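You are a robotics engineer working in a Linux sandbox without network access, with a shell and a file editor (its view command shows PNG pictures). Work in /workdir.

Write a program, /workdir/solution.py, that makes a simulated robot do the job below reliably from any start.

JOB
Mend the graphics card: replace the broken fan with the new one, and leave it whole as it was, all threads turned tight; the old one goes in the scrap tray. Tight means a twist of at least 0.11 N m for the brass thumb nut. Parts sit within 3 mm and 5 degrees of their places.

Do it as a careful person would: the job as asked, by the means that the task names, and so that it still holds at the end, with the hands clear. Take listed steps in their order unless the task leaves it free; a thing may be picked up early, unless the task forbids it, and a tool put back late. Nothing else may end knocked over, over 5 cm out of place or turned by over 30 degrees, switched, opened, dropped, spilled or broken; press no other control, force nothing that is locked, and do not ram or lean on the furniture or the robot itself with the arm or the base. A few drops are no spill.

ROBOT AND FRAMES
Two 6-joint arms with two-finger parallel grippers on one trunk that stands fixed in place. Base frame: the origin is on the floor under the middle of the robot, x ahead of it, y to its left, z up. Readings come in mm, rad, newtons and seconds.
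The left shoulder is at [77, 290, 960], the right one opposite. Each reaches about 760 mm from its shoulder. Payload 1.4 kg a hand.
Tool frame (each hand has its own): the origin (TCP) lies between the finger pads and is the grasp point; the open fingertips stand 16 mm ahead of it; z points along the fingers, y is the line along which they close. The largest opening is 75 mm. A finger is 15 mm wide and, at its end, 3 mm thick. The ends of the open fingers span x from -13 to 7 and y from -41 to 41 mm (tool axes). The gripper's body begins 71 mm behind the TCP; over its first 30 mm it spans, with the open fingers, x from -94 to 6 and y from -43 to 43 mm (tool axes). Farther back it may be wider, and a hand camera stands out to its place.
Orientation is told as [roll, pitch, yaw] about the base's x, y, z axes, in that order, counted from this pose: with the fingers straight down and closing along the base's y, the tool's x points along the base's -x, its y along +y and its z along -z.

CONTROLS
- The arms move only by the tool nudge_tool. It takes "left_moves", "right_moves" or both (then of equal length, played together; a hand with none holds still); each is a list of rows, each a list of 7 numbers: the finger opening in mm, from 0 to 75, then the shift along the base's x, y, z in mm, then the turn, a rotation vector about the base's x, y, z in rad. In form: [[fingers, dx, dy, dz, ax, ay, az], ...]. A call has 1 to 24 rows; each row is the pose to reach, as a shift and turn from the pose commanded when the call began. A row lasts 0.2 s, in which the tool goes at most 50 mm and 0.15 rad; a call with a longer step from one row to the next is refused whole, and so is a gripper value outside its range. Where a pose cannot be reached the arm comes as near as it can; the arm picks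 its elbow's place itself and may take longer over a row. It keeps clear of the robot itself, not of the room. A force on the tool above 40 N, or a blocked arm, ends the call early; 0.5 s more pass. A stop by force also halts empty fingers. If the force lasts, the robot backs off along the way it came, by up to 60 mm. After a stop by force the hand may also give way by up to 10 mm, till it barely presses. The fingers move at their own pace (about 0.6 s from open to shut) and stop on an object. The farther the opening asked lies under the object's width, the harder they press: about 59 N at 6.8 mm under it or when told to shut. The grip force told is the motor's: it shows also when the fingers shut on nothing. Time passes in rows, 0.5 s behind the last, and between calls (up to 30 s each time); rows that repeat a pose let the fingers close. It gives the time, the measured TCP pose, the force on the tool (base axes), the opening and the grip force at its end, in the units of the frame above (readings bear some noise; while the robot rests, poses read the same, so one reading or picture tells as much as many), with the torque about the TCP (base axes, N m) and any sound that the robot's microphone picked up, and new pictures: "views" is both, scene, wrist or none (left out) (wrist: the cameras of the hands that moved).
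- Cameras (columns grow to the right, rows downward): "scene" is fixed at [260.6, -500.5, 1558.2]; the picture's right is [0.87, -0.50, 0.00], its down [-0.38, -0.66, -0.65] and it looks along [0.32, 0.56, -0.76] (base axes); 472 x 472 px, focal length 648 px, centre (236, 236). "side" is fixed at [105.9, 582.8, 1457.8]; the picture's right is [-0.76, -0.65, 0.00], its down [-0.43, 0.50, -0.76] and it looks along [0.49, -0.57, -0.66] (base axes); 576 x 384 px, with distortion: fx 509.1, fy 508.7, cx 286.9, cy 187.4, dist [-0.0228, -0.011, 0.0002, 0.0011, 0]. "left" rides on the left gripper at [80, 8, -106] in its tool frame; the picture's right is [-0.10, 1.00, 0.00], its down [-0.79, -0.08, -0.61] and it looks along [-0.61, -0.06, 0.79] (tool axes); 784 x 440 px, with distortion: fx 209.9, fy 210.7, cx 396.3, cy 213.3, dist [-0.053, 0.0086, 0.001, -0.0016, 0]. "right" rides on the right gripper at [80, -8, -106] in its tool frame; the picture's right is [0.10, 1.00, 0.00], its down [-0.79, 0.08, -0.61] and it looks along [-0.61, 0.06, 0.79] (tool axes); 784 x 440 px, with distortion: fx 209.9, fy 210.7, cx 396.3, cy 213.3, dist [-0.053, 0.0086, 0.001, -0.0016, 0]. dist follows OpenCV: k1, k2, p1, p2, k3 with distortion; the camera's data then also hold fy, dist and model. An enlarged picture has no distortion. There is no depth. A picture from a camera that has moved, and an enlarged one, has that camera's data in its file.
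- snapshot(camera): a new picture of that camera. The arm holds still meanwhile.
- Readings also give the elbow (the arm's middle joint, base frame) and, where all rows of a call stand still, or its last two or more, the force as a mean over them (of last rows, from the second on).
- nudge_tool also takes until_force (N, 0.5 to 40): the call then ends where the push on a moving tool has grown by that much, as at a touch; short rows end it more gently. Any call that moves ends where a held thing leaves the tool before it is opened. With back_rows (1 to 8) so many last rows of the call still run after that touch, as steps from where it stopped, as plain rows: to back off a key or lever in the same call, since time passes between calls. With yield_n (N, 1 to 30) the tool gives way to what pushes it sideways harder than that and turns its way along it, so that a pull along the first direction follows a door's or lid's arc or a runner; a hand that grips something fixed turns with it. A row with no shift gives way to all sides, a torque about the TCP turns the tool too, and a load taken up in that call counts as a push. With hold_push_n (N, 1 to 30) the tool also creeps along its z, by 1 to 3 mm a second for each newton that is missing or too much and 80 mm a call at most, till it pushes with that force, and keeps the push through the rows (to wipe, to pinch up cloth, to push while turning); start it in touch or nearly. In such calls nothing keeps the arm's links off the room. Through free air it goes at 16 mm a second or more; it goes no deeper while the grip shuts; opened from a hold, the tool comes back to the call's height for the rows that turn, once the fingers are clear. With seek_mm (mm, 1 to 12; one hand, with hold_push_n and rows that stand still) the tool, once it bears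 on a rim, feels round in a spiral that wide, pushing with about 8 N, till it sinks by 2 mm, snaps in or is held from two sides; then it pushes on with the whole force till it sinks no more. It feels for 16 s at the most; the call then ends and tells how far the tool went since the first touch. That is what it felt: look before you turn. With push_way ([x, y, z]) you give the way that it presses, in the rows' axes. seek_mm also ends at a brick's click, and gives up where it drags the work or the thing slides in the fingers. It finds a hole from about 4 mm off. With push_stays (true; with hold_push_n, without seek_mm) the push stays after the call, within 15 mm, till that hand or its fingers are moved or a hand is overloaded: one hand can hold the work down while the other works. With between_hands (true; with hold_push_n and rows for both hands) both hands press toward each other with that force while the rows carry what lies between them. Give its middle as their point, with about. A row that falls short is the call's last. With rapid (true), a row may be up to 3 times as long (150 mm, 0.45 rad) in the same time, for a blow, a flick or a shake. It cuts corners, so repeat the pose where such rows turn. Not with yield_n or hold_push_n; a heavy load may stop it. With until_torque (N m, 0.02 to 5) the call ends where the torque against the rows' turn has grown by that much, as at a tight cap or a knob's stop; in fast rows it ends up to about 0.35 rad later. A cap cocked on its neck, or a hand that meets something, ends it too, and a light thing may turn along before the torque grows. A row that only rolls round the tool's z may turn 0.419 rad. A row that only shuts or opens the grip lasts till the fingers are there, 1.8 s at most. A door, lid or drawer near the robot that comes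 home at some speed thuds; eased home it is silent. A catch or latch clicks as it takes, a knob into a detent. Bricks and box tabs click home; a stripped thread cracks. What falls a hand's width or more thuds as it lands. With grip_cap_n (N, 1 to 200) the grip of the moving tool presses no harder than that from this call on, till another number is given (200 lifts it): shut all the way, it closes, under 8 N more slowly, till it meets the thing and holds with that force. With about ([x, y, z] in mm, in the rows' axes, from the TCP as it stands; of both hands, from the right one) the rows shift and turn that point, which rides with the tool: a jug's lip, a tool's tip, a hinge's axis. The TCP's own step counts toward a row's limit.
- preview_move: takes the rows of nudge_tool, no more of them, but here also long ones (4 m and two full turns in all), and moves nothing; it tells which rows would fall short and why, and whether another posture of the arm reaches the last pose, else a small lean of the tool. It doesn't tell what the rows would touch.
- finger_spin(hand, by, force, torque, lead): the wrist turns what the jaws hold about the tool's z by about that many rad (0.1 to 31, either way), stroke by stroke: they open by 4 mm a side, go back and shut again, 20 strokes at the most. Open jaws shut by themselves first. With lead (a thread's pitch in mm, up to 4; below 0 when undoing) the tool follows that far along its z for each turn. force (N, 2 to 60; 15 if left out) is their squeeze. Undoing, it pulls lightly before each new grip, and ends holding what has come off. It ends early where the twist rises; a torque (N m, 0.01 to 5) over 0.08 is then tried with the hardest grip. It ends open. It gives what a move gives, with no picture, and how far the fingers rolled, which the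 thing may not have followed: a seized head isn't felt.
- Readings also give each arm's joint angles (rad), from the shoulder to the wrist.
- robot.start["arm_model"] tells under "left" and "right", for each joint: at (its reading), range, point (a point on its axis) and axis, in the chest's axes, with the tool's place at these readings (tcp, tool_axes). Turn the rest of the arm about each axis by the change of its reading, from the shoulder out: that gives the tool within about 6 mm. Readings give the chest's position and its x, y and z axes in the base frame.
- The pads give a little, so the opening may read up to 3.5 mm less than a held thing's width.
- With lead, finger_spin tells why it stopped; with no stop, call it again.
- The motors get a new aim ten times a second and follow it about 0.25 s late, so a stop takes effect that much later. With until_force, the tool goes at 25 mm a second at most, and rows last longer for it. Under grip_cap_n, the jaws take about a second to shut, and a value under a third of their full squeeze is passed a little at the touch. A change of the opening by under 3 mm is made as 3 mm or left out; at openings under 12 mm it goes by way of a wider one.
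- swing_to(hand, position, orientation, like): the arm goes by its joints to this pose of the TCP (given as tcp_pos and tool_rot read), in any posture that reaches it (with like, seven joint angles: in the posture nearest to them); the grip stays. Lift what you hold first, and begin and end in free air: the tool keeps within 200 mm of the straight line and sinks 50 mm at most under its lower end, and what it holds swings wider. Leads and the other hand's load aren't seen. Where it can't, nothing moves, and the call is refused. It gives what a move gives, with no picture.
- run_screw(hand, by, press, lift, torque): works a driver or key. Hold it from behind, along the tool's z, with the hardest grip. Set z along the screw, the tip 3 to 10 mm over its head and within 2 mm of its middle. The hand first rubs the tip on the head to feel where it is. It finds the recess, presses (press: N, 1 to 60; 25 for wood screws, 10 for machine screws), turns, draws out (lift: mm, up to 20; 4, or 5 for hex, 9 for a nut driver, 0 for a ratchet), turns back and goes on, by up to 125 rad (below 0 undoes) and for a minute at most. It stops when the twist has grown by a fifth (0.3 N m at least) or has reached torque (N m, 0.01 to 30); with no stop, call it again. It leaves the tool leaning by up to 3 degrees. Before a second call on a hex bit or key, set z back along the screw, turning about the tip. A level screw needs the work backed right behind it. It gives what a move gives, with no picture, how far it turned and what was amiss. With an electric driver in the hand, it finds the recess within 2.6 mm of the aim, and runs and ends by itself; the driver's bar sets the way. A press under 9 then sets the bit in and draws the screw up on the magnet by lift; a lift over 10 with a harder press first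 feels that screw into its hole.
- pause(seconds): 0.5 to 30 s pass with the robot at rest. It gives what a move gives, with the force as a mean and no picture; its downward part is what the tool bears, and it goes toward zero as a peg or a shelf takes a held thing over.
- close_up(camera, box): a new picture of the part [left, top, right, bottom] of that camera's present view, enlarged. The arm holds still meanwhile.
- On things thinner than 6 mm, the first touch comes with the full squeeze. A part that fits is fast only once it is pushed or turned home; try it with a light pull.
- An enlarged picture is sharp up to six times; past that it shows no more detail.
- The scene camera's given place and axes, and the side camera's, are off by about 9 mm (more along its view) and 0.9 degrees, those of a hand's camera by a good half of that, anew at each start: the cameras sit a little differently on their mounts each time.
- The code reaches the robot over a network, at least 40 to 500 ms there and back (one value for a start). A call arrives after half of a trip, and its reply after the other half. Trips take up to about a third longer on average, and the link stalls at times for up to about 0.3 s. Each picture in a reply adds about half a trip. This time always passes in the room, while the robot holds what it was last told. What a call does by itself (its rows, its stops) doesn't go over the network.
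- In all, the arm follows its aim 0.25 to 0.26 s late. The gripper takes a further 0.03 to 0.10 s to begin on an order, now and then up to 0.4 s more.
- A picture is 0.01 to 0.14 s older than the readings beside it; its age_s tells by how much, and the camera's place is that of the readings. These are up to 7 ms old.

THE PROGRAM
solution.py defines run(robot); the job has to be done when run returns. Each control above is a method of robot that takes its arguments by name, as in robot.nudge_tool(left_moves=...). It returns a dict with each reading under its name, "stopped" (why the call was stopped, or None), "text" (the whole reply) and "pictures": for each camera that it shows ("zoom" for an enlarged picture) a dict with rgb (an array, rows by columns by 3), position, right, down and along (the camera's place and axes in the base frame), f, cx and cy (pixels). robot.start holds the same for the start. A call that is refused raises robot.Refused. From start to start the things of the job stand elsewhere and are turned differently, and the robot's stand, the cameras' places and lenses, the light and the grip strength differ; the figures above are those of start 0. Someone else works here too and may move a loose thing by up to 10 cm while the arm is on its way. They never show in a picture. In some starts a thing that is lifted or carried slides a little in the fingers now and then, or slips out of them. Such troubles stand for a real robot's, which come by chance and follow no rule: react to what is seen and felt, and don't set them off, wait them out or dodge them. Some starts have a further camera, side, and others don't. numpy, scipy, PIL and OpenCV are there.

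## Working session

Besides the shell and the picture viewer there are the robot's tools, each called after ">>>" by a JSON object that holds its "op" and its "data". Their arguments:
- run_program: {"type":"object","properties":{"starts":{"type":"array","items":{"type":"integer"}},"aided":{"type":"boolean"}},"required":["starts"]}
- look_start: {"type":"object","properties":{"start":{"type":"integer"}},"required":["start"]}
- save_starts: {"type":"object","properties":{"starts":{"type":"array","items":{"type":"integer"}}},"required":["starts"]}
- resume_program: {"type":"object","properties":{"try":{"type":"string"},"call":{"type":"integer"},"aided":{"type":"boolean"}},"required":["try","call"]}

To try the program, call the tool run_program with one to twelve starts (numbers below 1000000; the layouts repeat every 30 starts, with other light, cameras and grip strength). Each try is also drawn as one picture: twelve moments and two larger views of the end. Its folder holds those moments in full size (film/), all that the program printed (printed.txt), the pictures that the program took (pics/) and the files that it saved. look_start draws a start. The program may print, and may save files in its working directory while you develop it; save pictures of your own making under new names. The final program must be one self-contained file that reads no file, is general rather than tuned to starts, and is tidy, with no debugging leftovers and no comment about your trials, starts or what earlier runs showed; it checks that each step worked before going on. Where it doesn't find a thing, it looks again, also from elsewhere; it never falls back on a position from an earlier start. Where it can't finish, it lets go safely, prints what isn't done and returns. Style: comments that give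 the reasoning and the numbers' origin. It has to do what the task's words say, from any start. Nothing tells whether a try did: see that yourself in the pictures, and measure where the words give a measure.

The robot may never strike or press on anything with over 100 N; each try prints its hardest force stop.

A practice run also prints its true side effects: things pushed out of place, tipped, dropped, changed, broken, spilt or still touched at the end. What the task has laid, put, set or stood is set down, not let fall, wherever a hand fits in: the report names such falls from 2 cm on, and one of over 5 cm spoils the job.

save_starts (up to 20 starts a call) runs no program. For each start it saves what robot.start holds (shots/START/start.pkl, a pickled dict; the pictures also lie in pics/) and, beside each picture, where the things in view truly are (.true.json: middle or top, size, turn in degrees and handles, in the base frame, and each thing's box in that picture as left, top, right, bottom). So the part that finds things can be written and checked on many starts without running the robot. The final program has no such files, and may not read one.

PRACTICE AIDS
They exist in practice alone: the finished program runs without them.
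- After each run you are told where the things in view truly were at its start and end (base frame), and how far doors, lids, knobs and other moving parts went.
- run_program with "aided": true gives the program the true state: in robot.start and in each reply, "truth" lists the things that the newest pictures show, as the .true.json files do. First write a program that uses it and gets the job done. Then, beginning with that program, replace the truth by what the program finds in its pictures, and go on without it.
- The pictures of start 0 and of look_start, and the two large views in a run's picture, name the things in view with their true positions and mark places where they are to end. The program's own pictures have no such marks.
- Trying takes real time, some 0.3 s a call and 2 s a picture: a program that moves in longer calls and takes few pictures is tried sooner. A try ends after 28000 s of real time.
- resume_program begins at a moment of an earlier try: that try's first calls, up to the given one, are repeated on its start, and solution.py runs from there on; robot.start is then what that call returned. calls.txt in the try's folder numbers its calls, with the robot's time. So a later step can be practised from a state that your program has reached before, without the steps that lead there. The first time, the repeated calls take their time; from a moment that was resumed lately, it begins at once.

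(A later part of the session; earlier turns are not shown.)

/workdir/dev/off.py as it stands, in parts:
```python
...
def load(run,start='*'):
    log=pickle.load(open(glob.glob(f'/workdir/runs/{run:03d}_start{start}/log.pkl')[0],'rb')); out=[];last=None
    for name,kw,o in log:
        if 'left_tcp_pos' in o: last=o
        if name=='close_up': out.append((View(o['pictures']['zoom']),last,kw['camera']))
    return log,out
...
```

```bash
cd /workdir; mkdir -p src; cat > src/00_geom.py <<'E'
import itertools

import cv2
import numpy as np

DEG = np.pi / 180


# ---------------------------------------------------------------- geometry
# Poses are 4 x 4 matrices, lengths are in mm and angles in rad.

def rot(vector):
    return cv2.Rodrigues(np.asarray(vector, float))[0]


def rotvec(matrix):
    spin = np.array([matrix[2, 1] - matrix[1, 2], matrix[0, 2] - matrix[2, 0],
                     matrix[1, 0] - matrix[0, 1]]) / 2
    sine, cosine = np.linalg.norm(spin), (np.trace(matrix) - 1) / 2
    if sine < 1e-6:
        return spin if cosine > 0 else cv2.Rodrigues(np.ascontiguousarray(matrix))[0].ravel()
    return spin / sine * np.arctan2(sine, cosine)


def frame(matrix=None, place=(0, 0, 0)):
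    pose = np.eye(4)
    pose[:3, 3] = place
    if matrix is not None:
        pose[:3, :3] = matrix
    return pose


def at(x=0.0, y=0.0, z=0.0, yaw=0.0):
    return frame(rot([0, 0, yaw]), (x, y, z))


def inv(pose):
    return frame(pose[:3, :3].T, -pose[:3, :3].T @ pose[:3, 3])


def apply(pose, points):
    return np.asarray(points, float) @ pose[:3, :3].T + pose[:3, 3]


def twist(six):
    return frame(rot(six[3:]), six[:3])


def untwist(pose):
    return np.r_[pose[:3, 3], rotvec(pose[:3, :3])]


def gap_between(goal, pose):
    """Shift and turn, in base axes, that take pose to goal."""
    return np.r_[goal[:3, 3] - pose[:3, 3], rotvec(goal[:3, :3] @ pose[:3, :3].T)]


def yaw_of(pose):
    return np.arctan2(pose[1, 0], pose[0, 0])


def tilt_of(pose):
    return np.arccos(np.clip(pose[2, 2], -1, 1))


def wrap(angle, period=2 * np.pi):
    return (angle + period / 2) % period - period / 2


def level(pose, z=None):
    """The same place and heading, lying flat."""
    return at(pose[0, 3], pose[1, 3], pose[2, 3] if z is None else z, yaw_of(pose))


def corners(a, b, heights=(0,)):
    return np.array([[x, y, z] for x in (-a, a) for y in (-b, b) for z in heights], float)


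def jacobian(function, steps):
    value = function(np.zeros(len(steps)))
    return value, np.stack([(function(d) - value) / d.sum() for d in np.diag(steps)], 1)


DOWN = frame(np.diag([-1.0, 1.0, -1.0]))  # fingers down, closing along y, camera on the -x side
E
cat > src/20_arm.py <<'E'


# ---------------------------------------------------------------- the arms

class Trouble(Exception):
    """A step that could not be done."""


class Link:
    """The robot and its newest readings."""

    def __init__(self, robot):
        self.robot, self.readings = robot, robot.start

    def call(self, name, **arguments):
        try:
            reply = getattr(self.robot, name)(**arguments)
        except self.robot.Refused as why:
            raise Trouble(f"{name} was refused: {why}")
        if "left_tcp_pos" in reply:
            self.readings = reply
        return reply


class Chain:
    """The kinematics that robot.start tells for one arm."""
    JOINTS = [0, 1, 3, 4, 5, 6]  # the third of the seven listed joints does not move

    def __init__(self, model, chest):
        self.zero = np.array(model["at"])[self.JOINTS]
        self.limits = np.array(model["range"])[self.JOINTS]
        self.points = np.array(model["point"])[self.JOINTS] + chest
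        axes = np.array(model["axis"])[self.JOINTS]
        self.axes = axes / np.linalg.norm(axes, axis=1)[:, None]
        u, _, v = np.linalg.svd(np.array(model["tool_axes"]).T)
        self.tool = frame(u @ v, np.array(model["tcp"]) + chest)
        self.foot = self.points[0, :2]

    def forward(self, q, slopes=False):
        pose, axes, points = np.eye(4), [], []
        for axis, point, angle in zip(self.axes, self.points, q - self.zero):
            axes.append(pose[:3, :3] @ axis)
            points.append(apply(pose, point))
            turn = rot(axis * angle)
            pose = pose @ frame(turn, point - turn @ point)
        pose = pose @ self.tool
        if not slopes:
            return pose
        return pose, np.r_[np.cross(axes, pose[:3, 3] - points).T, np.transpose(axes)]

    def inverse(self, goal, q):
        """Joint angles for a pose, and by how much they miss it (1 rad counts as 300 mm)."""
        weights = np.array([1, 1, 1, 300, 300, 300.0])
        for _ in range(40):
            pose, slopes = self.forward(q, True)
            miss = gap_between(goal, pose) * weights
            if np.linalg.norm(miss) < 0.01:
                break
            slopes *= weights[:, None]
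            step = np.linalg.solve(slopes.T @ slopes + 50 * np.eye(6), slopes.T @ miss)
            moved = np.clip(q + step * min(1, 0.4 / abs(step).max()), *self.limits.T)
            if abs(moved - q).max() < 1e-6:
                break
            q = moved
        return q, np.linalg.norm(miss)


class Arm:
    """One arm, driven by where its fingers truly are rather than by where they are read."""

    # How far each joint trails its command before friction lets it go, and the play between its
    # motor and its link (half widths, measured with small steps in free air).
    DEAD_BAND = np.array([0.30, 1.20, 0.55, 0.50, 0.62, 0.57]) * DEG
    PLAY = np.array([0.16, 0.03, 0.05, 0.19, 0.16, 0.17]) * DEG

    # Spread of the unknown errors: six joint offsets, the shoulder's height, the hand's seat on
    # the wrist (six), and last the x, y and heading of the thing that is being looked at.
    SPREAD = np.r_[[1.5 * DEG] * 6, 6, [0.8] * 3, [0.3 * DEG] * 3, 100, 100, 1]

    def __init__(self, link, side):
        self.link, self.side = link, side
        start = link.robot.start
        self.chain = Chain(start["arm_model"][side], start["chest position"])
        self.wide = View(start["pictures"][side])
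        self.camera = self.camera_as_told = inv(self.read_pose()) @ self.wide.pose
        self.errors, self.doubt, self.landmark = np.zeros(16), np.diag(self.SPREAD ** 2), None
        self.lead = np.zeros(6)   # command minus reading, per joint
        self.play = np.zeros(6)   # reading minus link, per joint
        self.q = self.read_joints()
        self.opening = self.reading("finger_gap")

    # ---- where it is

    def reading(self, name):
        return self.link.readings[f"{self.side}_{name}"]

    def read_pose(self):
        roll, pitch, yaw = self.reading("tool_rot")
        turn = rot([0, 0, yaw]) @ rot([0, pitch, 0]) @ rot([roll, 0, 0])
        return frame(turn, self.reading("tcp_pos")) @ DOWN

    def read_joints(self):
        # The pose is told more finely than the joint angles are.
        told = np.array(self.reading("joint angles"))[Chain.JOINTS]
        return self.chain.inverse(self.read_pose(), told)[0]

    def pose_with(self, errors):
        bent = self.chain.forward(self.q - self.play + errors[:6])
        return at(z=errors[6]) @ bent @ twist(errors[7:13])

    @property
    def pose(self):
        return self.pose_with(self.errors)

    @property
    def gap(self):
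        return self.reading("finger_gap")

    def joints_for(self, pose, near):
        """The readings (without play) at which the tool truly has this pose, and the miss."""
        bent = at(z=-self.errors[6]) @ pose @ inv(twist(self.errors[7:13]))
        q, miss = self.chain.inverse(bent, near + self.errors[:6])
        return q - self.errors[:6], miss

    def learn(self, thing, seen, doubt, height):
        """Kalman update of the arm's errors from the sight of a thing that lies flat.

        Its height and level are known; its place counts too while it is the same, untouched
        thing as at the last update."""
        def misfit(step):
            errors = self.errors + step
            lies = at(errors[13], errors[14], height, errors[15])
            return untwist(inv(lies) @ self.pose_with(errors) @ self.camera @ seen)

        noise = np.diag(np.r_[[0.7] * 3, [0.25 * DEG] * 3] ** 2 + (3 * doubt) ** 2)
        for fresh in (self.landmark is not thing, True):
            if fresh:
                pose = self.pose @ self.camera @ seen
                self.errors[13:] = pose[0, 3], pose[1, 3], yaw_of(pose)
                self.doubt[13:], self.doubt[:, 13:] = 0, 0
                self.doubt[13:, 13:] = np.diag(self.SPREAD[13:] ** 2)
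            miss, slopes = jacobian(misfit, self.SPREAD * 1e-4)
            weight = np.linalg.inv(slopes @ self.doubt @ slopes.T + noise)
            if miss @ weight @ miss < 30:  # beyond that it has moved, or is not lying flat
                gain = self.doubt @ slopes.T @ weight
                self.errors -= gain @ miss
                self.doubt -= gain @ slopes @ self.doubt
                self.doubt[:6, :6] += np.eye(6) * (0.02 * DEG) ** 2  # sag changes with posture
                self.landmark = thing
                return
        self.landmark = None

    # ---- moving

    def send(self, aims, leads, **options):
        """One call: a row for each set of joint aims, each commanded that much further."""
        origin = self.chain.forward(self.q + self.lead)
        rows = [[float(self.opening), *gap_between(self.chain.forward(q + lead), origin).tolist()]
                for q, lead in zip(aims, leads)]
        reply = self.link.call("nudge_tool", **{f"{self.side}_moves": rows}, **options)
        before, self.q = self.q, self.read_joints()
        passed = [before] + ([] if reply["stopped"] else list(aims[:-1])) + [self.q]
        for step in np.diff(passed, axis=0):
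            self.play = np.clip(self.play + step, -self.PLAY, self.PLAY)
        self.lead = np.zeros(6) if reply["stopped"] else aims[-1] + leads[-1] - self.q
        return reply

    def follow(self, poses, free=True, **options):
        """Go through these true poses, each joint led by its dead band in the way that it goes."""
        q, aims, leads = self.q - self.play, [], []
        way = np.clip(self.lead / self.DEAD_BAND, -1, 1)
        for pose in poses:
            aim, miss = self.joints_for(pose, q)
            if miss > 5:
                raise Trouble(f"the {self.side} arm cannot reach {pose[:3, 3].round()}")
            way = np.clip(way + (aim - q) / (0.1 * DEG), -1, 1)
            q = aim
            aims.append(aim + way * self.PLAY)
            leads.append(way * self.DEAD_BAND)
        for part in np.array_split(np.arange(len(aims)), -(-len(aims) // 24)):
            reply = self.send([aims[i] for i in part], [leads[i] for i in part], **options)
            if reply["stopped"]:
                return reply
        if free:
            # A joint that has just come a long way trails by about its dead band. This keeps
            # the reckoning of the command from drifting.
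            self.lead = np.clip(self.lead, -self.DEAD_BAND - 0.5 * DEG, self.DEAD_BAND + 0.5 * DEG)
        return reply

    def line(self, goal, start=None, step=25.0):
        """Poses on the straight way to goal; the wrist turns round by the side it can."""
        start = self.pose if start is None else start
        headings = [self.heading(start), self.heading(goal)]
        leans = [rot([0, 0, -h]) @ p[:3, :3] for h, p in zip(headings, (start, goal))]
        lean, shift = rotvec(leans[1] @ leans[0].T), goal[:3, 3] - start[:3, 3]
        turn = headings[1] - headings[0]
        count = int(max(np.linalg.norm(shift) / step, np.hypot(np.linalg.norm(lean), turn) / 0.1)) + 1
        return [frame(rot([0, 0, headings[0] + s * turn]) @ rot(s * lean) @ leans[0],
                      start[:3, 3] + s * shift) for s in np.arange(1, count + 1) / count]

    def bearing(self, place):
        return np.arctan2(place[1] - self.chain.foot[1], place[0] - self.chain.foot[0])

    def heading(self, pose):
        """The tool's yaw, counted so that it lies within half a turn of the arm's bearing."""
        bearing = self.bearing(pose[:3, 3])
        return bearing + wrap(np.arctan2(-pose[0, 1], pose[1, 1]) - bearing)

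    def move(self, goal, step=25.0, **options):
        return self.follow(self.line(goal, step=step), **options)

    def settle(self, goal, slack, point=(0, 0, 0), tries=10):
        """Bring a point of the tool within slack (sideways, height, tilt, heading) of its goal.

        A joint that moves lands with a scatter of about 0.15 degrees, so each try moves as few
        joints as will do and leaves the rest stuck in the middle of their dead bands."""
        weights = 1 / np.array(slack)[[0, 0, 1, 2, 2, 3]]
        choices = [np.array(c) for c in itertools.product((False, True), repeat=6) if any(c)]
        for left in range(tries, -1, -1):
            pose = self.pose
            miss = gap_between(goal @ at(*point), pose @ at(*point)) * weights
            if abs(miss).max() < 1 or not left:
                return abs(miss).max() < 1
            slopes = self.chain.forward(self.q, True)[1]
            slopes[:3] += np.cross(slopes[3:].T, pose[:3, :3] @ point).T
            slopes *= weights[:, None]
            best, step = np.inf, None
            for moved in choices:
                part = np.linalg.lstsq(slopes[:, moved], miss, rcond=None)[0]
                cost = (np.sum((miss - slopes[:, moved] @ part) ** 2)
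                        + np.sum((slopes[:, moved] * 0.07 * DEG) ** 2))
                if cost < best:
                    best, step = cost, np.zeros(6)
                    step[moved] = part
            way = np.sign(step)
            step *= min(1, 2.5 * DEG / abs(step).max())
            aim = self.q + step + abs(way) * (way * self.PLAY - self.play)
            self.send([aim], [way * np.maximum(0.85 * self.DEAD_BAND, way * self.lead)])

    def relax(self):
        """Put the command in the middle of the dead bands, so that the arm pushes no way."""
        return self.send([self.q], [np.zeros(6)])

    def fingers(self, opening, **options):
        self.opening = opening
        return self.send([self.q], [self.lead], **options)

    # ---- looking

    def close_up(self, points):
        """An enlarged picture that holds these points (base frame)."""
        size = np.array([self.wide.width, self.wide.height])
        spots = self.wide.project(apply(inv(self.pose @ self.camera), points))
        low, high = np.clip(spots.min(0), 0, size - 40), np.clip(spots.max(0), 40, size)
        box = [int(v) for v in (*low, *np.maximum(high, low + 20))]
        view = View(self.link.call("close_up", camera=self.side, box=box)["pictures"]["zoom"])
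        view.pose = self.pose @ self.camera
        view.hide(finger_outlines(self.gap), inv(self.camera))
        return view
E
cat > src/10_vision.py <<'E'


# ---------------------------------------------------------------- fitting outlines to pictures

class View:
    """A picture with its camera, and a mask of what is known to be hidden in it."""

    def __init__(self, picture):
        self.rgb = picture["rgb"]
        self.image = cv2.GaussianBlur(self.rgb.astype(np.float32), (0, 0), 0.7)
        self.height, self.width = self.rgb.shape[:2]
        self.focal = np.array([picture["f"], picture.get("fy", picture["f"])])
        self.centre = np.array([picture["cx"], picture["cy"]]) - 0.5  # counted from pixel middles
        self.distortion = picture.get("dist")
        u, _, v = np.linalg.svd(np.c_[picture["right"], picture["down"], picture["along"]])
        self.pose = frame(u @ v, picture["position"])
        self.hidden = np.zeros((self.height, self.width), np.float32)

    def project(self, points):
        """Pixels of points given in the camera's frame."""
        flat = points[..., :2] / np.maximum(points[..., 2:], 1e-3)
        if self.distortion is not None:
            k1, k2, p1, p2, k3 = self.distortion
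            x, y = flat[..., 0], flat[..., 1]
            r = np.minimum(x * x + y * y, 6)  # the lens model holds only about as far as the picture
            gain = 1 + r * (k1 + r * (k2 + r * k3))
            flat = np.stack([x * gain + 2 * p1 * x * y + p2 * (r + 2 * x * x),
                             y * gain + p1 * (r + 2 * y * y) + 2 * p2 * x * y], -1)
        return flat * self.focal + self.centre

    def sample(self, spots, image):
        grid = spots.reshape(len(spots), -1, 2).astype(np.float32)
        values = cv2.remap(image, grid, None, cv2.INTER_LINEAR, borderMode=cv2.BORDER_REPLICATE)
        return values.reshape(spots.shape[:-1] + image.shape[2:])

    def shows(self, points):
        """Which points (camera frame) lie in the picture and are not hidden."""
        spots = self.project(points)
        inside = (spots > 3).all(-1) & (spots < [self.width - 4, self.height - 4]).all(-1)
        return inside & (points[..., 2] > 20) & (self.sample(spots[..., None, :], self.hidden)[..., 0] < 0.5)

    def hide(self, outlines, pose, margin=3):
        for outline in outlines:
            spots = np.clip(self.project(apply(pose, outline)), -2e4, 2e4).round().astype(np.int32)
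            cv2.fillPoly(self.hidden, [spots], 1.0)
            cv2.polylines(self.hidden, [spots], True, 1.0, 2 * margin)


class Edges:
    """Points on a thing's edges: each with its tangent, the way from the edge's bright side to
    its dark side, and the mix of colour channels in which that is so."""

    def __init__(self, points, tangents, darker, colour):
        self.points = np.array(points, float)
        self.tangents, self.darker, self.colour = (
            np.broadcast_to(np.array(a, float), self.points.shape) for a in (tangents, darker, colour))

    def parts(self):
        return self.points, self.tangents, self.darker, self.colour

    def __add__(self, other):
        return Edges(*(np.r_[a, b] for a, b in zip(self.parts(), other.parts())))

    def __getitem__(self, which):
        return Edges(*(a[which] for a in self.parts()))

    def moved(self, pose):
        turn = pose[:3, :3].T
        return Edges(apply(pose, self.points), self.tangents @ turn, self.darker @ turn, self.colour)

    def in_picture(self, view):
        """Pixels of these edges (camera frame) and their normals, bright to dark."""
        spots = view.project(self.points)
        along = view.project(self.points + 0.1 * self.tangents) - spots
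        normals = np.c_[-along[:, 1], along[:, 0]] / (np.linalg.norm(along, axis=1)[:, None] + 1e-12)
        side = np.sum(normals * (view.project(self.points + 0.1 * self.darker) - spots), 1)
        return spots, normals * np.where(side < 0, -1, 1)[:, None]


def joined(edges):
    edges = list(edges)
    return sum(edges[1:], edges[0])


def segment(a, b, darker, colour, spacing=2.0):
    a, b = np.array(a, float), np.array(b, float)
    length = np.linalg.norm(b - a)
    count = max(1, round(length / spacing))
    return Edges(a + np.outer((np.arange(count) + 0.5) / count, b - a), (b - a) / length, darker, colour)


def ring(centre, radius, outward, colour, count):
    """A level circle; outward is 1 where its outside is the darker side, else -1."""
    angles = (np.arange(count) + 0.5) * 2 * np.pi / count
    radial = np.c_[np.cos(angles), np.sin(angles), 0 * angles]
    return Edges(centre + radius * radial, np.cross([0, 0, 1], radial), outward * radial, colour)


def rectangle(a, b, z, corner, outward, colour, spacing=2.0):
    """The straight parts of a level rectangle with half sides a and b."""
    return joined(segment([corner - a, s * b, z], [a - corner, s * b, z], [0, s * outward, 0], colour, spacing)
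                  + segment([s * a, corner - b, z], [s * a, b - corner, z], [s * outward, 0, 0], colour, spacing)
                  for s in (1, -1))


def match_edges(view, edges, reach):
    """Search reach pixels to both sides of each edge point (camera frame) for a step of the
    right sense. Gives the normals, the places found, and which were found and are in view."""
    spots, normals = edges.in_picture(view)
    offsets = np.arange(-reach - 1, reach + 1.01, 0.5)
    probes = spots[:, None] + offsets[:, None] * normals[:, None]
    along = normals[:, None, ::-1] * [1, -1]
    profile = sum(view.sample(probes + k * along, view.image) for k in (-1.5, 0, 1.5)) / 3
    profile = np.einsum("nsc,nc->ns", profile, edges.colour)
    drop, offsets = profile[:, :-2] - profile[:, 2:], offsets[1:-1]
    middle = drop[:, 1:-1]
    score = np.sqrt(np.maximum(middle, 0)) * np.exp(-0.5 * (offsets[1:-1] / reach) ** 2)
    score *= (middle >= drop[:, :-2]) & (middle > drop[:, 2:])
    peak = score.argmax(1) + 1
    a, b, c = (drop[np.arange(len(peak)), peak + k] for k in (-1, 0, 1))
    offset = offsets[peak] + 0.5 * np.clip(0.5 * (a - c) / np.minimum(a - 2 * b + c, -1e-6), -1, 1)
    found = spots + offset[:, None] * normals
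    shown = view.shows(edges.points)
    # Under 3 grey levels a pixel, a step is not told from the cameras' grain.
    good = shown & (score.max(1) > 0) & (b > 3) & (view.sample(found[:, None], view.hidden)[:, 0] < 0.5)
    return normals, found, good, shown


class Fit:
    """A thing's pose in the camera's frame, refined on the edges that model(eye) gives for an
    eye at that place in the thing's frame. spread is how far the prior may be off."""

    def __init__(self, view, model, pose, spread, reaches, prior=None):
        prior = pose if prior is None else prior
        belief = np.diag(1 / np.array(spread, float) ** 2)
        for reach in reaches:
            edges = model(inv(pose)[:3, 3])
            normals, found, good, shown = match_edges(view, edges.moved(pose), reach)

            def misses(step):
                return np.sum((view.project(apply(pose @ twist(step), edges.points)) - found) * normals, 1)

            for share in (1.0, 0.7, 0.5, 0.4):  # Tukey weights, ever narrower
                miss, slopes = jacobian(misses, [0.01] * 3 + [1e-4] * 3)
                width = max(1.0, reach * share)
                weights = good * np.maximum(0, 1 - (miss / width) ** 2) ** 2 / (0.5 * width) ** 2
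                sureness = slopes.T @ (slopes * weights[:, None]) + belief
                pull = slopes.T @ (weights * miss) + belief @ untwist(inv(prior) @ pose)
                pose = pose @ twist(-np.linalg.solve(sureness, pull))
        self.pose, self.edges, self.shown = pose, edges, shown
        self.agreed = good & (abs(misses(np.zeros(6))) < 1.0)
        self.count = self.agreed.sum()
        self.share = self.count / max(1, shown.sum())
        self.doubt = np.sqrt(np.diag(np.linalg.inv(sureness)))


def rough_poses(view, model, pose, span, turns, lifts, step, keep):
    """The poses on a grid round this one at which the picture's gradients suit the edges best."""
    edges = model(inv(pose)[:3, 3])
    edges = edges[::max(1, len(edges.points) // 100)]
    blur = max(1.0, 0.6 * step * view.focal[0] / np.linalg.norm(pose[:3, 3]))
    soft = cv2.GaussianBlur(view.image, (0, 0), blur)
    keep_mask = np.pad(1 - view.hidden[1:-1, 1:-1], 1)[..., None] * np.float32(blur / 8)
    slopes = [cv2.Sobel(soft, -1, 1 - k, k) * keep_mask for k in (0, 1)]
    ticks = np.arange(-span, span + 0.01, step)
    shifts = np.array([[x, y, 0] for x in ticks for y in ticks])
    peaks = []
    for turn, lift in itertools.product(turns, lifts):
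        placed = edges.moved(pose @ at(z=lift, yaw=turn))
        normals = placed.in_picture(view)[1]
        spots = view.project(placed.points + (shifts @ pose[:3, :3].T)[:, None])
        drop = -sum(np.einsum("snc,nc->sn", view.sample(spots, slopes[k]), normals[:, k, None] * edges.colour)
                    for k in (0, 1))
        scores = np.tanh(drop / 8).mean(1).reshape(len(ticks), -1).astype(np.float32)
        for k in np.flatnonzero(scores >= cv2.dilate(scores, np.ones((5, 5)))):
            peaks.append((scores.flat[k], *shifts[k, :2], lift, turn))
    return [pose @ at(*peak[1:]) for peak in sorted(peaks, reverse=True)[:keep]]


def search(view, model, pose, spread, span, turns=(0,), lifts=(0,), step=2.0, keep=3):
    """The best fit within span of a pose (camera frame)."""
    pixels = step * view.focal[0] / np.linalg.norm(pose[:3, 3])
    reaches = [max(2, k * pixels) for k in (2.0, 1.3, 0.8, 0.4, 0, 0)]
    starts = rough_poses(view, model, pose, span, turns, lifts, step, keep)
    return max((Fit(view, model, start, spread, reaches) for start in starts), key=lambda f: f.count)


RED, GREY = (1, 0, 0), (1 / 3, 1 / 3, 1 / 3)

# A finger's outline as its camera sees it, in the tool's frame with y counted from the pad:
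# down the outer edge, over the tip and back up the pad's far edge. Triangulated from pictures at
# several openings; the tip is 11 mm wide and 16 mm ahead of the TCP.
FINGER = np.array([[5.6, 19.4, -39.6], [5.5, 7.64, -11.3], [5.33, 3.08, 15.0], [5.8, 1.9, 15.68],
                   [5.2, 0, 16], [-5.47, 0, 16], [-18.14, 0, 2.2], [-34.33, 1.1, -15.6]])


def finger_outlines(gap):
    whole = np.r_[[[6, 38, -105], [6, 38, -70], [6, 26, -50]], FINGER, [[-90, 2, -71], [-90, 0, -110]]]
    body = np.array([[-90, -90, -71], [-90, 90, -71], [6, 90, -71], [6, 90, -110], [6, -90, -110], [6, -90, -71]])
    return [whole * [1, s, 1] + [0, s * gap / 2, 0] for s in (1, -1)] + [body]


def finger_edges(gap):
    edges = []
    for s in (1, -1):
        points = FINGER * [1, s, 1] + [0, s * gap / 2, 0]
        for i, darker in ((0, -s), (1, -s), (4, s), (5, s), (6, s)):
            edges.append(segment(points[i], points[i + 1], [0, darker, 0], GREY, 1.7)[1:-1])
        edges.append(Edges([points[3]] * 4, [0, 1, 0], [0, 0, -1], GREY))
    return joined(edges)
E
cat > dev/hooks.py <<'E'

# ---- development hooks
import pickle, zlib
LOG=[]; TRUTH={}
np.set_printoptions(suppress=True,linewidth=170,precision=2)
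_call=Link.call
def _logged(self,name,**kw):
    o=_call(self,name,**kw); LOG.append((name,kw,o))
    if o.get('truth'): TRUTH['now']=o['truth']
    return o
Link.call=_logged
def tget(name): return [t for t in TRUTH['now'] if t['name']==name and 'centre' in t]
def tsay(*names): print('   truth',[(t['name'][:5],*[int(x) for x in t['centre']],int(t['yaw']),t['tilt']) for n in names for t in tget(n)])
def show(six): return (np.array(six)*[1,1,1,57.3,57.3,57.3]).round(1)
def extra(o): return [l for l in o['text'].split('\n') if not l.startswith(('left','right','chest','time'))] or ''
def say(a,tag=''):
    o=a.link.readings; print(tag,'t',o['time_s'],'F',a.reading('contact_force'),'T',a.reading('wrist_torque'),'g',a.gap,a.reading('grip_force'),'lead',np.degrees(a.lead).round(1),extra(o))
def save(): pickle.dump(LOG,open('log.pkl','wb'))
_cu=Arm.close_up
def _cu2(self,points):
    v=_cu(self,points); LOG[-1][1].update(pose=v.pose,X=self.camera,gap=self.gap,tool=self.pose,fits=[]); v.log=LOG[-1][1]; return v
Arm.close_up=_cu2
E
cat > dev/e5.py <<'E'
def shroud_model(eye):
    E=rectangle(79,29.5,0,5,1,RED)
    return E[np.sum((eye-E.points)*E.darker,1)<0]+ring([28,0,0],22.5,-1,RED,64)+ring([-28,0,0],22.5,-1,RED,64)
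def calibrate(a):
    v=View(a.link.call('close_up',camera=a.side,box=[306,170,486,270])['pictures']['zoom']); E=finger_edges(a.gap); X=inv(a.camera_as_told)
    f=max((Fit(v,lambda e:E,X@at(dx*.8,dy,dx*.6),(8,8,8,.008,.008,.008),(30,20,12,8,5,3,2),X) for dx in(-9,-4.5,0,4.5,9) for dy in(-7,0,7)),key=lambda f:f.count)
    a.camera=inv(f.pose); print('hand-eye',f.share)
def see(a,W,span=6,learn=None,quiet=False,**kw):
    v=a.close_up(apply(W,corners(95,45))); f=search(v,shroud_model,inv(v.pose)@W,(20,20,20,.07,.07,.1),span,**kw); v.log['fits'].append(f.pose)
    d=untwist(inv(W)@v.pose@f.pose)
    if learn is not None: a.learn(learn,f.pose,f.doubt,772)
    if not quiet: print('  see',show(d),f.count,round(f.share,2))
    return a.pose@a.camera@f.pose
def turn(a,Ax,ang,rise=0,step=.1,**kw):
    n=int(np.ceil(abs(ang)/step)); P=a.pose
    return a.follow([Ax@at(z=rise*i/n,yaw=ang*i/n)@inv(Ax)@P for i in range(1,n+1)],**kw)
FINE=(.6,1,.8*DEG,1.5*DEG)
def run(robot):
    L=Link(robot); TRUTH['now']=robot.start['truth']; LOG.append(('start',{},robot.start)); a=Arm(L,'left')
    sh=tget('fan shroud')[0]; psi=np.radians(sh['yaw']); W=at(*sh['centre'][:2],772,psi)
    try:
        a.move(at(300,420,900)@DOWN); calibrate(a)
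        y0=a.bearing(W[:3,3])-psi; card=object()
        for k,(u,z,dy) in enumerate([(0,110,0),(-50,60,-1.5),(50,60,1.5),(67,50,-1.3)]):
            a.move(W@at(u,0,z,y0+dy)@DOWN)
            W=see(a,W,32,card,turns=(-.07,0,.07),lifts=(-12,0,12),step=3) if k==0 else see(a,W,10,card,lifts=(-4,0,4))
        print(np.degrees(a.errors[:6]),a.errors[6],show(a.errors[7:13]))
        for u in(67,-67):
            a.opening=30; y0=a.bearing(apply(W,[u,0,0]))-yaw_of(W)
            a.move(W@at(u,0,50,y0-1.3)@DOWN); W=see(a,W)
            for k in range(14):
                G=lambda:W@at(u,0,19+k*.4,y0-1.3)@DOWN
                if k==0: a.move(G())
                a.settle(G(),FINE); W=see(a,W,turns=(-.05,0,.05)); a.settle(G(),FINE); a.relax(); a.fingers(0); P0=a.pose
                o=turn(a,W@at(u),2.6,.3); 
                a.follow([at(z=4)@a.pose],free=False); lift=a.pose[2,3]-P0[2,3]; say(a,f'{k} lift {lift:.1f}')
                W1=see(a,W,turns=(-.05,0,.05)); tsay('fan shroud','brass thumb nut'); W=W1
                nz=max(t['centre'][2] for t in tget('brass thumb nut'))
                if k==13: break
                a.move(at(z=-3)@a.pose); a.relax(); a.fingers(30); turn(a,W@at(u),-2.6)
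            break
    finally: save()
E
cat src/00_geom.py src/10_vision.py src/20_arm.py dev/hooks.py dev/e5.py > solution.py
```

```text
(no output)
```

>>> {"op": "run_program", "data": {"starts": [14], "aided": true}}

```text
start 14: the program crashed; ended at 132 s after 122 calls; force stops 0; side effects: gpu nut1 is still touched; picture: runs/010_start14/film.png
truly, at the start (base frame, mm): graphics card middle [384.0, 259.0, 760.0], turned -75.0 degrees; blue fan middle [381.0, 278.0, 764.0], turned -75.0 degrees; new fan middle [506.0, 125.0, 745.0], turned 113.0 degrees; fan shroud middle [389.0, 251.0, 763.0], turned -75.0 degrees; brass thumb nut middle [371.0, 316.0, 780.0], turned -75.0 degrees; brass thumb nut middle [406.0, 187.0, 780.0], turned -75.0 degrees; broken fan middle [396.0, 224.0, 764.0], turned -75.0 degrees; scrap tray top [375.0, -44.0, 744.0], turned 5.0 degrees; scrap tray middle [375.0, -44.0, 753.0], turned 5.0 degrees
truly, at the end (base frame, mm): graphics card middle [382.0, 238.0, 760.0], turned -81.0 degrees; blue fan middle [382.0, 257.0, 764.0], turned -81.0 degrees; new fan middle [506.0, 125.0, 745.0], turned 113.0 degrees; fan shroud middle [386.0, 230.0, 763.0], turned -81.0 degrees; brass thumb nut middle [375.0, 296.0, 780.0], turned -81.0 degrees; brass thumb nut middle [397.0, 164.0, 781.0], turned -174.0 degrees; broken fan middle [391.0, 202.0, 764.0], turned -81.0 degrees; scrap tray top [375.0, -44.0, 744.0], turned 5.0 degrees; scrap tray middle [375.0, -44.0, 753.0], turned 5.0 degrees; leaflet middle [781.0, 115.0, 873.0], turned -83.0 degrees
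1  0.4 -0.4  0.2  0.1 -0.2] 214 0.97
  see [ 1.2  0.3 -0.5  0.1 -0.3  0.1] 184 0.94
0 lift 0.7 t 41.6 F [-1.6, 0.8, -3.3] T [-0.2, -0.17, -0.07] g 14.3 50.3 lead [-0.2 -1.7 -0.9  1.1  0.1 -0.3] 
  see [-0.   1.2  0.5 -0.   0.   0.1] 122 0.95
   truth [('fan s', 389, 251, 763, -74, 0), ('brass', 371, 316, 780, -74, 0), ('brass', 408, 187, 780, 73, 0)]
  see [-4.1 -0.7  0.3  0.1  0.2  0. ] 176 0.93
1 lift 0.7 t 75.0 F [5.9, -3.3, -3.4] T [0.11, 0.23, -0.05] g 14.6 50.2 lead [ 0.7 -1.6 -0.9  1.5  1.  -0.2] 
  see [-1.1  1.1 -0.  -0.   0.1 -0. ] 112 0.93
   truth [('fan s', 389, 255, 763, -74, 0), ('brass', 371, 319, 780, -74, 0), ('brass', 407, 190, 781, -139, 0)]
  see [-3.7 -2.7 -2.2 -7.1  0.2 -4.2] 129 0.54
2 lift 0.7 t 108.3 F [6.3, -1.4, -2.1] T [0.03, 0.01, -0.01] g 0.0 38.6 lead [-0.6 -0.5 -1.2  1.5 -0.5 -0.4] 
  see [-2.9 -3.1  1.   7.7 -1.2 -1.8] 73 0.39
   truth [('fan s', 388, 231, 763, -80, 0), ('brass', 376, 297, 780, -80, 0), ('brass', 400, 165, 781, 179, 0)]
  see [ 6.5 -2.6 -0.9  3.3  4.9 -2.6] 76 0.36
Traceback (most recent call last):
  File "solution.py", line 311, in call
    reply = getattr(self.robot, name)(**arguments)
Refused: row 1 steps farther than a row can; nothing moved

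During handling of the above exception, another exception occurred:

Traceback (most recent call last):
  File "solution.py", line 609, in run
    a.settle(G(),FINE); W=see(a,W,turns=(-.05,0,.05)); a.settle(G(),FINE); a.relax(); a.fingers(0); P0=a.pose
                                                                           ~~~~~~~^^
  File "solution.py", line 536, in relax
    return self.send([self.q], [np.zeros(6)])
           ~~~~~~~~~^^^^^^^^^^^^^^^^^^^^^^^^^
  File "solution.py", line 454, in send
    reply = self.link.call("nudge_tool", **{f"{self.side}_moves": rows}, **options)
  File "solution.py", line 561, in _logged
    o=_call(self,name,**kw); LOG.append((name,kw,o))
  File "solution.py", line 313, in call
    raise Trouble(f"{name} was refused: {why}")
<run_path>.Trouble: nudge_tool was refused: row 1 steps farther than a row can; nothing moved
```

```bash
cd /workdir; head -9 runs/010_start14/printed.txt; sed -n 28,62p runs/010_start14/calls.txt | tr '\n' ';'; cat > t6.py <<'E'
import pickle,numpy as np
log=pickle.load(open('/workdir/runs/010_start14/log.pkl','rb'))
for i,(n,kw,o) in enumerate(log):
    if n=='nudge_tool' and 27<i<62: print(i,len(kw['left_moves']),o['left_tcp_pos'],o['left_tool_rot'],o['left_finger_gap'],o['left_contact_force'],[(t['centre'],t['yaw']) for t in o['truth'] if t['name']=='fan shroud'])
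E
python3 t6.py
```

```text
hand-eye 0.9090909090909091
  see [-5.4 -1.9 -1.2 -1.8  1.6  0.7] 243 0.97
  see [ 0.7 -1.  -0.3  0.1  0.1  0.5] 210 0.98
  see [ 1.2  0.5  0.3  0.  -0.2 -0.3] 190 0.99
  see [ 1.1 -4.8  0.9 -0.3 -0.1  0.4] 254 0.97
[-1.28 -0.49 -0.07 -1.39 -0.87 -0.91] -1.0003606257484638 [ 0.6  0.1  0.  -0.1 -0.1  0. ]
  see [-0.1  0.4 -0.4  0.2  0.1 -0.2] 214 0.97
  see [ 1.2  0.3 -0.5  0.1 -0.3  0.1] 184 0.94
0 lift 0.7 t 41.6 F [-1.6, 0.8, -3.3] T [-0.2, -0.17, -0.07] g 14.3 50.3 lead [-0.2 -1.7 -0.9  1.1  0.1 -0.3] 
28 33.6 s nudge_tool;29 34.5 s nudge_tool;30 37.7 s nudge_tool;31 40.9 s nudge_tool;32 41.6 s nudge_tool;33 41.7 s close_up;34 42.6 s nudge_tool;35 43.3 s nudge_tool;36 44.3 s nudge_tool;37 47.5 s nudge_tool;38 50.6 s nudge_tool;39 51.4 s nudge_tool;40 52.1 s nudge_tool;41 52.9 s nudge_tool;42 53.6 s nudge_tool;43 54.4 s nudge_tool;44 55.2 s nudge_tool;45 55.9 s nudge_tool;46 56.7 s nudge_tool;47 57.5 s nudge_tool;48 58.2 s nudge_tool;49 58.3 s close_up;50 59.1 s nudge_tool;51 60.0 s nudge_tool;52 60.8 s nudge_tool;53 61.5 s nudge_tool;54 62.3 s nudge_tool;55 63.0 s nudge_tool;56 63.8 s nudge_tool;57 64.7 s nudge_tool;58 65.4 s nudge_tool;59 66.2 s nudge_tool;60 66.9 s nudge_tool;61 67.9 s nudge_tool;62 71.0 s nudge_tool;28 1 [408.0, 189.4, 790.2] [-0.03, 0.026, -1.597] 30.5 [-0.7, -0.5, 0.3] [([389.0, 251.0, 763.0], -75.0)]
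29 1 [407.8, 189.6, 790.2] [-0.031, 0.024, -1.597] 14.3 [-1.1, -0.6, 0.3] [([389.0, 251.0, 763.0], -74.0)]
30 13 [408.4, 188.8, 790.7] [0.005, 0.049, -0.324] 14.3 [-6.5, 2.5, 1.4] [([389.0, 251.0, 763.0], -74.0)]
31 13 [408.8, 189.6, 789.5] [0.049, 0.012, 0.972] 14.3 [5.5, 1.1, 0.0] [([389.0, 251.0, 763.0], -74.0)]
32 1 [408.5, 189.6, 789.7] [0.052, 0.012, 0.988] 14.3 [-1.6, 0.8, -3.3] [([389.0, 251.0, 763.0], -74.0)]
34 1 [408.6, 189.3, 789.1] [0.052, 0.012, 0.988] 14.3 [-3.2, 2.0, 5.7] [([389.0, 251.0, 763.0], -74.0)]
35 1 [408.1, 188.5, 789.1] [0.052, 0.012, 0.988] 14.3 [-6.9, 1.1, 0.0] [([389.0, 251.0, 763.0], -74.0)]
36 1 [409.3, 187.8, 789.2] [0.051, 0.01, 0.997] 30.2 [-2.8, 1.3, 0.6] [([389.0, 251.0, 763.0], -74.0)]
37 13 [409.2, 185.2, 788.6] [0.028, 0.042, -0.269] 30.5 [-4.6, -0.1, 0.7] [([389.0, 251.0, 763.0], -74.0)]
38 13 [418.0, 171.4, 787.6] [0.017, -0.035, -1.578] 30.2 [4.3, -4.7, -0.8] [([389.0, 251.0, 763.0], -74.0)]
39 1 [416.9, 174.5, 788.0] [0.004, -0.03, -1.612] 30.2 [-0.3, -3.3, -4.1] [([388.0, 254.0, 763.0], -74.0)]
40 1 [407.0, 199.7, 793.8] [-0.045, 0.056, -1.592] 30.2 [3.6, -1.8, -1.9] [([388.0, 254.0, 763.0], -74.0)]
41 1 [406.6, 194.3, 792.9] [-0.044, 0.044, -1.597] 30.2 [1.2, 0.4, 0.6] [([388.0, 254.0, 763.0], -74.0)]
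42 1 [406.5, 186.5, 791.6] [-0.038, 0.019, -1.593] 30.2 [-4.5, 3.6, 0.9] [([388.0, 254.0, 763.0], -74.0)]
43 1 [408.3, 189.1, 788.3] [-0.037, 0.026, -1.59] 30.2 [-1.7, 0.0, 3.8] [([388.0, 254.0, 763.0], -74.0)]
44 1 [406.8, 191.9, 789.2] [-0.042, 0.038, -1.594] 30.2 [1.1, -1.9, -2.0] [([388.0, 254.0, 763.0], -74.0)]
45 1 [405.0, 193.5, 789.8] [-0.05, 0.042, -1.592] 30.2 [2.3, -1.6, -1.9] [([388.0, 254.0, 763.0], -74.0)]
46 1 [405.2, 191.5, 790.1] [-0.051, 0.03, -1.595] 30.2 [2.5, -1.9, -3.3] [([388.0, 254.0, 763.0], -74.0)]
47 1 [407.4, 189.8, 790.2] [-0.044, 0.021, -1.599] 30.2 [3.0, -1.5, -3.3] [([388.0, 254.0, 763.0], -74.0)]
48 1 [410.9, 190.1, 793.1] [-0.026, 0.016, -1.594] 30.2 [1.7, -1.9, -2.4] [([388.0, 254.0, 763.0], -74.0)]
50 1 [408.5, 193.7, 792.3] [-0.024, 0.026, -1.604] 30.2 [5.7, -4.3, -2.3] [([388.0, 254.0, 763.0], -74.0)]
51 1 [405.3, 196.2, 788.3] [-0.039, 0.03, -1.602] 30.2 [-5.0, 0.4, 2.6] [([388.0, 254.0, 763.0], -74.0)]
52 1 [405.4, 194.6, 788.9] [-0.035, 0.031, -1.592] 30.2 [4.1, -1.1, -2.2] [([388.0, 254.0, 763.0], -74.0)]
53 1 [404.5, 193.7, 789.1] [-0.042, 0.033, -1.618] 30.2 [2.6, 0.3, -1.8] [([388.0, 254.0, 763.0], -74.0)]
54 1 [405.9, 194.6, 790.4] [-0.038, 0.029, -1.613] 30.2 [1.1, -0.1, -3.0] [([388.0, 254.0, 763.0], -74.0)]
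55 1 [405.6, 194.1, 793.8] [-0.034, 0.024, -1.599] 30.2 [0.4, -1.9, -2.1] [([388.0, 254.0, 763.0], -74.0)]
56 1 [401.8, 194.4, 788.4] [-0.051, 0.026, -1.587] 30.2 [-2.5, 1.4, 3.8] [([388.0, 254.0, 763.0], -74.0)]
57 1 [402.8, 195.1, 788.9] [-0.05, 0.028, -1.602] 30.2 [0.8, -0.8, 0.1] [([388.0, 254.0, 763.0], -74.0)]
58 1 [405.4, 194.4, 789.0] [-0.04, 0.024, -1.606] 30.2 [2.9, -2.6, -2.1] [([388.0, 254.0, 763.0], -74.0)]
59 1 [409.2, 193.4, 789.3] [-0.022, 0.018, -1.591] 30.2 [1.8, -0.8, -2.8] [([388.0, 254.0, 763.0], -74.0)]
60 1 [407.6, 194.6, 789.3] [-0.03, 0.021, -1.592] 30.2 [-4.2, 0.5, 0.8] [([388.0, 254.0, 763.0], -74.0)]
61 1 [406.8, 194.8, 789.6] [-0.033, 0.023, -1.592] 14.3 [-4.6, 0.5, 1.1] [([389.0, 254.0, 763.0], -74.0)]
```

```bash
cd /workdir; cat >> dev/hooks.py <<'E'
_send=Arm.send
def _send2(self,aims,leads,**kw):
    q0,l0=self.q.copy(),self.lead.copy(); o=_send(self,aims,leads,**kw); LOG[-1][1].update(q0=q0,l0=l0,aim=aims[-1],lead=leads[-1],q1=self.q.copy(),side=self.side); return o
Arm.send=_send2
E
python3 - <<'E'
s=open('/workdir/dev/e5.py').read()
open('/workdir/dev/tmp_skills.py','w').write(s[:s.index('def run(')])
E
cat > dev/e6.py <<'E'
def run(robot):
    L=Link(robot); LOG.append(('start',{},robot.start)); a=Arm(L,'left'); rng=np.random.default_rng(1)
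    try:
        for c in([420,200],[330,380],[500,250]):
            Ax=at(*c,850); y0=a.bearing(c); G=Ax@at(yaw=y0-1.3)@DOWN
            a.move(G)
            for k in range(2):
                for sg in(1,-1):
                    n=len(LOG); ok=a.settle(Ax@at(yaw=y0-1.3*sg)@DOWN,(.6,1.5,1*DEG,1.5*DEG)); n=len(LOG)-n
                    o=''
                    for j in range(2):
                        a.follow([Ax@at(yaw=y0+sg*(-1.3+1.3*j+.1*i))@DOWN for i in range(1,14)]); o+=str(show(gap_between(Ax@at(yaw=y0+sg*1.3*j)@DOWN,a.pose)))
                    print(n,ok,o)
            for k in range(8):
                G=Ax@at(*rng.normal(0,2,3),y0+1)@DOWN; a.move(G@at(z=-15)); a.move(G,step=8); e=show(gap_between(G,a.pose))
                n=len(LOG); ok=a.settle(G,(.6,1.5,1*DEG,1.5*DEG)); print('  ',e,len(LOG)-n,ok,end=';' if k%2==0 else '\n')
    finally: save()
E
cat src/00_geom.py src/10_vision.py src/20_arm.py dev/hooks.py dev/tmp_skills.py dev/e6.py > solution.py
```

```text
(no output)
```

>>> {"op": "run_program", "data": {"starts": [14]}}

```text
start 14: the program crashed; ended at 39 s after 22 calls; force stops 0; side effects: none; picture: runs/011_start14/film.png
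truly, at the start (base frame, mm): graphics card middle [384.0, 259.0, 760.0], turned -75.0 degrees; blue fan middle [381.0, 278.0, 764.0], turned -75.0 degrees; new fan middle [506.0, 125.0, 745.0], turned 113.0 degrees; fan shroud middle [389.0, 251.0, 763.0], turned -75.0 degrees; brass thumb nut middle [371.0, 316.0, 780.0], turned -75.0 degrees; brass thumb nut middle [406.0, 187.0, 780.0], turned -75.0 degrees; broken fan middle [396.0, 224.0, 764.0], turned -75.0 degrees; scrap tray top [375.0, -44.0, 744.0], turned 5.0 degrees; scrap tray middle [375.0, -44.0, 753.0], turned 5.0 degrees
truly, at the end (base frame, mm): graphics card middle [384.0, 259.0, 760.0], turned -75.0 degrees; blue fan middle [381.0, 278.0, 764.0], turned -75.0 degrees; new fan middle [506.0, 125.0, 745.0], turned 113.0 degrees; fan shroud middle [389.0, 251.0, 763.0], turned -75.0 degrees; brass thumb nut middle [371.0, 316.0, 780.0], turned -75.0 degrees; brass thumb nut middle [406.0, 187.0, 780.0], turned -75.0 degrees; broken fan middle [396.0, 224.0, 764.0], turned -75.0 degrees; scrap tray top [375.0, -44.0, 744.0], turned 5.0 degrees; scrap tray middle [375.0, -44.0, 753.0], turned 5.0 degrees; leaflet middle [781.0, 115.0, 873.0], turned -83.0 degrees
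3 True [ 1.3 -0.3  0.7 -0.1 -0.4  1.7][ 1.1  0.7  1.1 -0.1 -0.4  0.8]
3 True [ 1.8  0.7  0.8 -0.1 -0.2 -1.8][ 1.  -0.4  1.1  0.1 -0.2 -0.7]
3 True [ 0.8 -0.7  0.7 -0.3 -0.5  1.9][ 2.2  1.1  1.1 -0.1 -0.4  0.8]
3 True [ 0.8  1.2  0.8 -0.  -0.1 -1.9][-0.   0.1  0.9 -0.  -0.3 -0.4]
Traceback (most recent call last):
  File "solution.py", line 311, in call
    reply = getattr(self.robot, name)(**arguments)
Refused: row 1 steps farther than a row can; nothing moved

During handling of the above exception, another exception occurred:

Traceback (most recent call last):
  File "solution.py", line 611, in run
    G=Ax@at(*rng.normal(0,2,3),y0+1)@DOWN; a.move(G@at(z=-15)); a.move(G,step=8); e=show(gap_between(G,a.pose))
                                           ~~~~~~^^^^^^^^^^^^^
  File "solution.py", line 504, in move
    return self.follow(self.line(goal, step=step), **options)
           ~~~~~~~~~~~^^^^^^^^^^^^^^^^^^^^^^^^^^^^^^^^^^^^^^^
  File "solution.py", line 475, in follow
    reply = self.send([aims[i] for i in part], [leads[i] for i in part], **options)
  File "solution.py", line 578, in _send2
    q0,l0=self.q.copy(),self.lead.copy(); o=_send(self,aims,leads,**kw); LOG[-1][1].update(q0=q0,l0=l0,aim=aims[-1],lead=leads[-1],q1=self.q.copy(),side=self.side); return o
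                                            ~~~~~^^^^^^^^^^^^^^^^^^^^^^
  File "solution.py", line 454, in send
    reply = self.link.call("nudge_tool", **{f"{self.side}_moves": rows}, **options)
  File "solution.py", line 561, in _logged
    o=_call(self,name,**kw); LOG.append((name,kw,o))
  File "solution.py", line 313, in call
    raise Trouble(f"{name} was refused: {why}")
<run_path>.Trouble: nudge_tool was refused: row 1 steps farther than a row can; nothing moved
```

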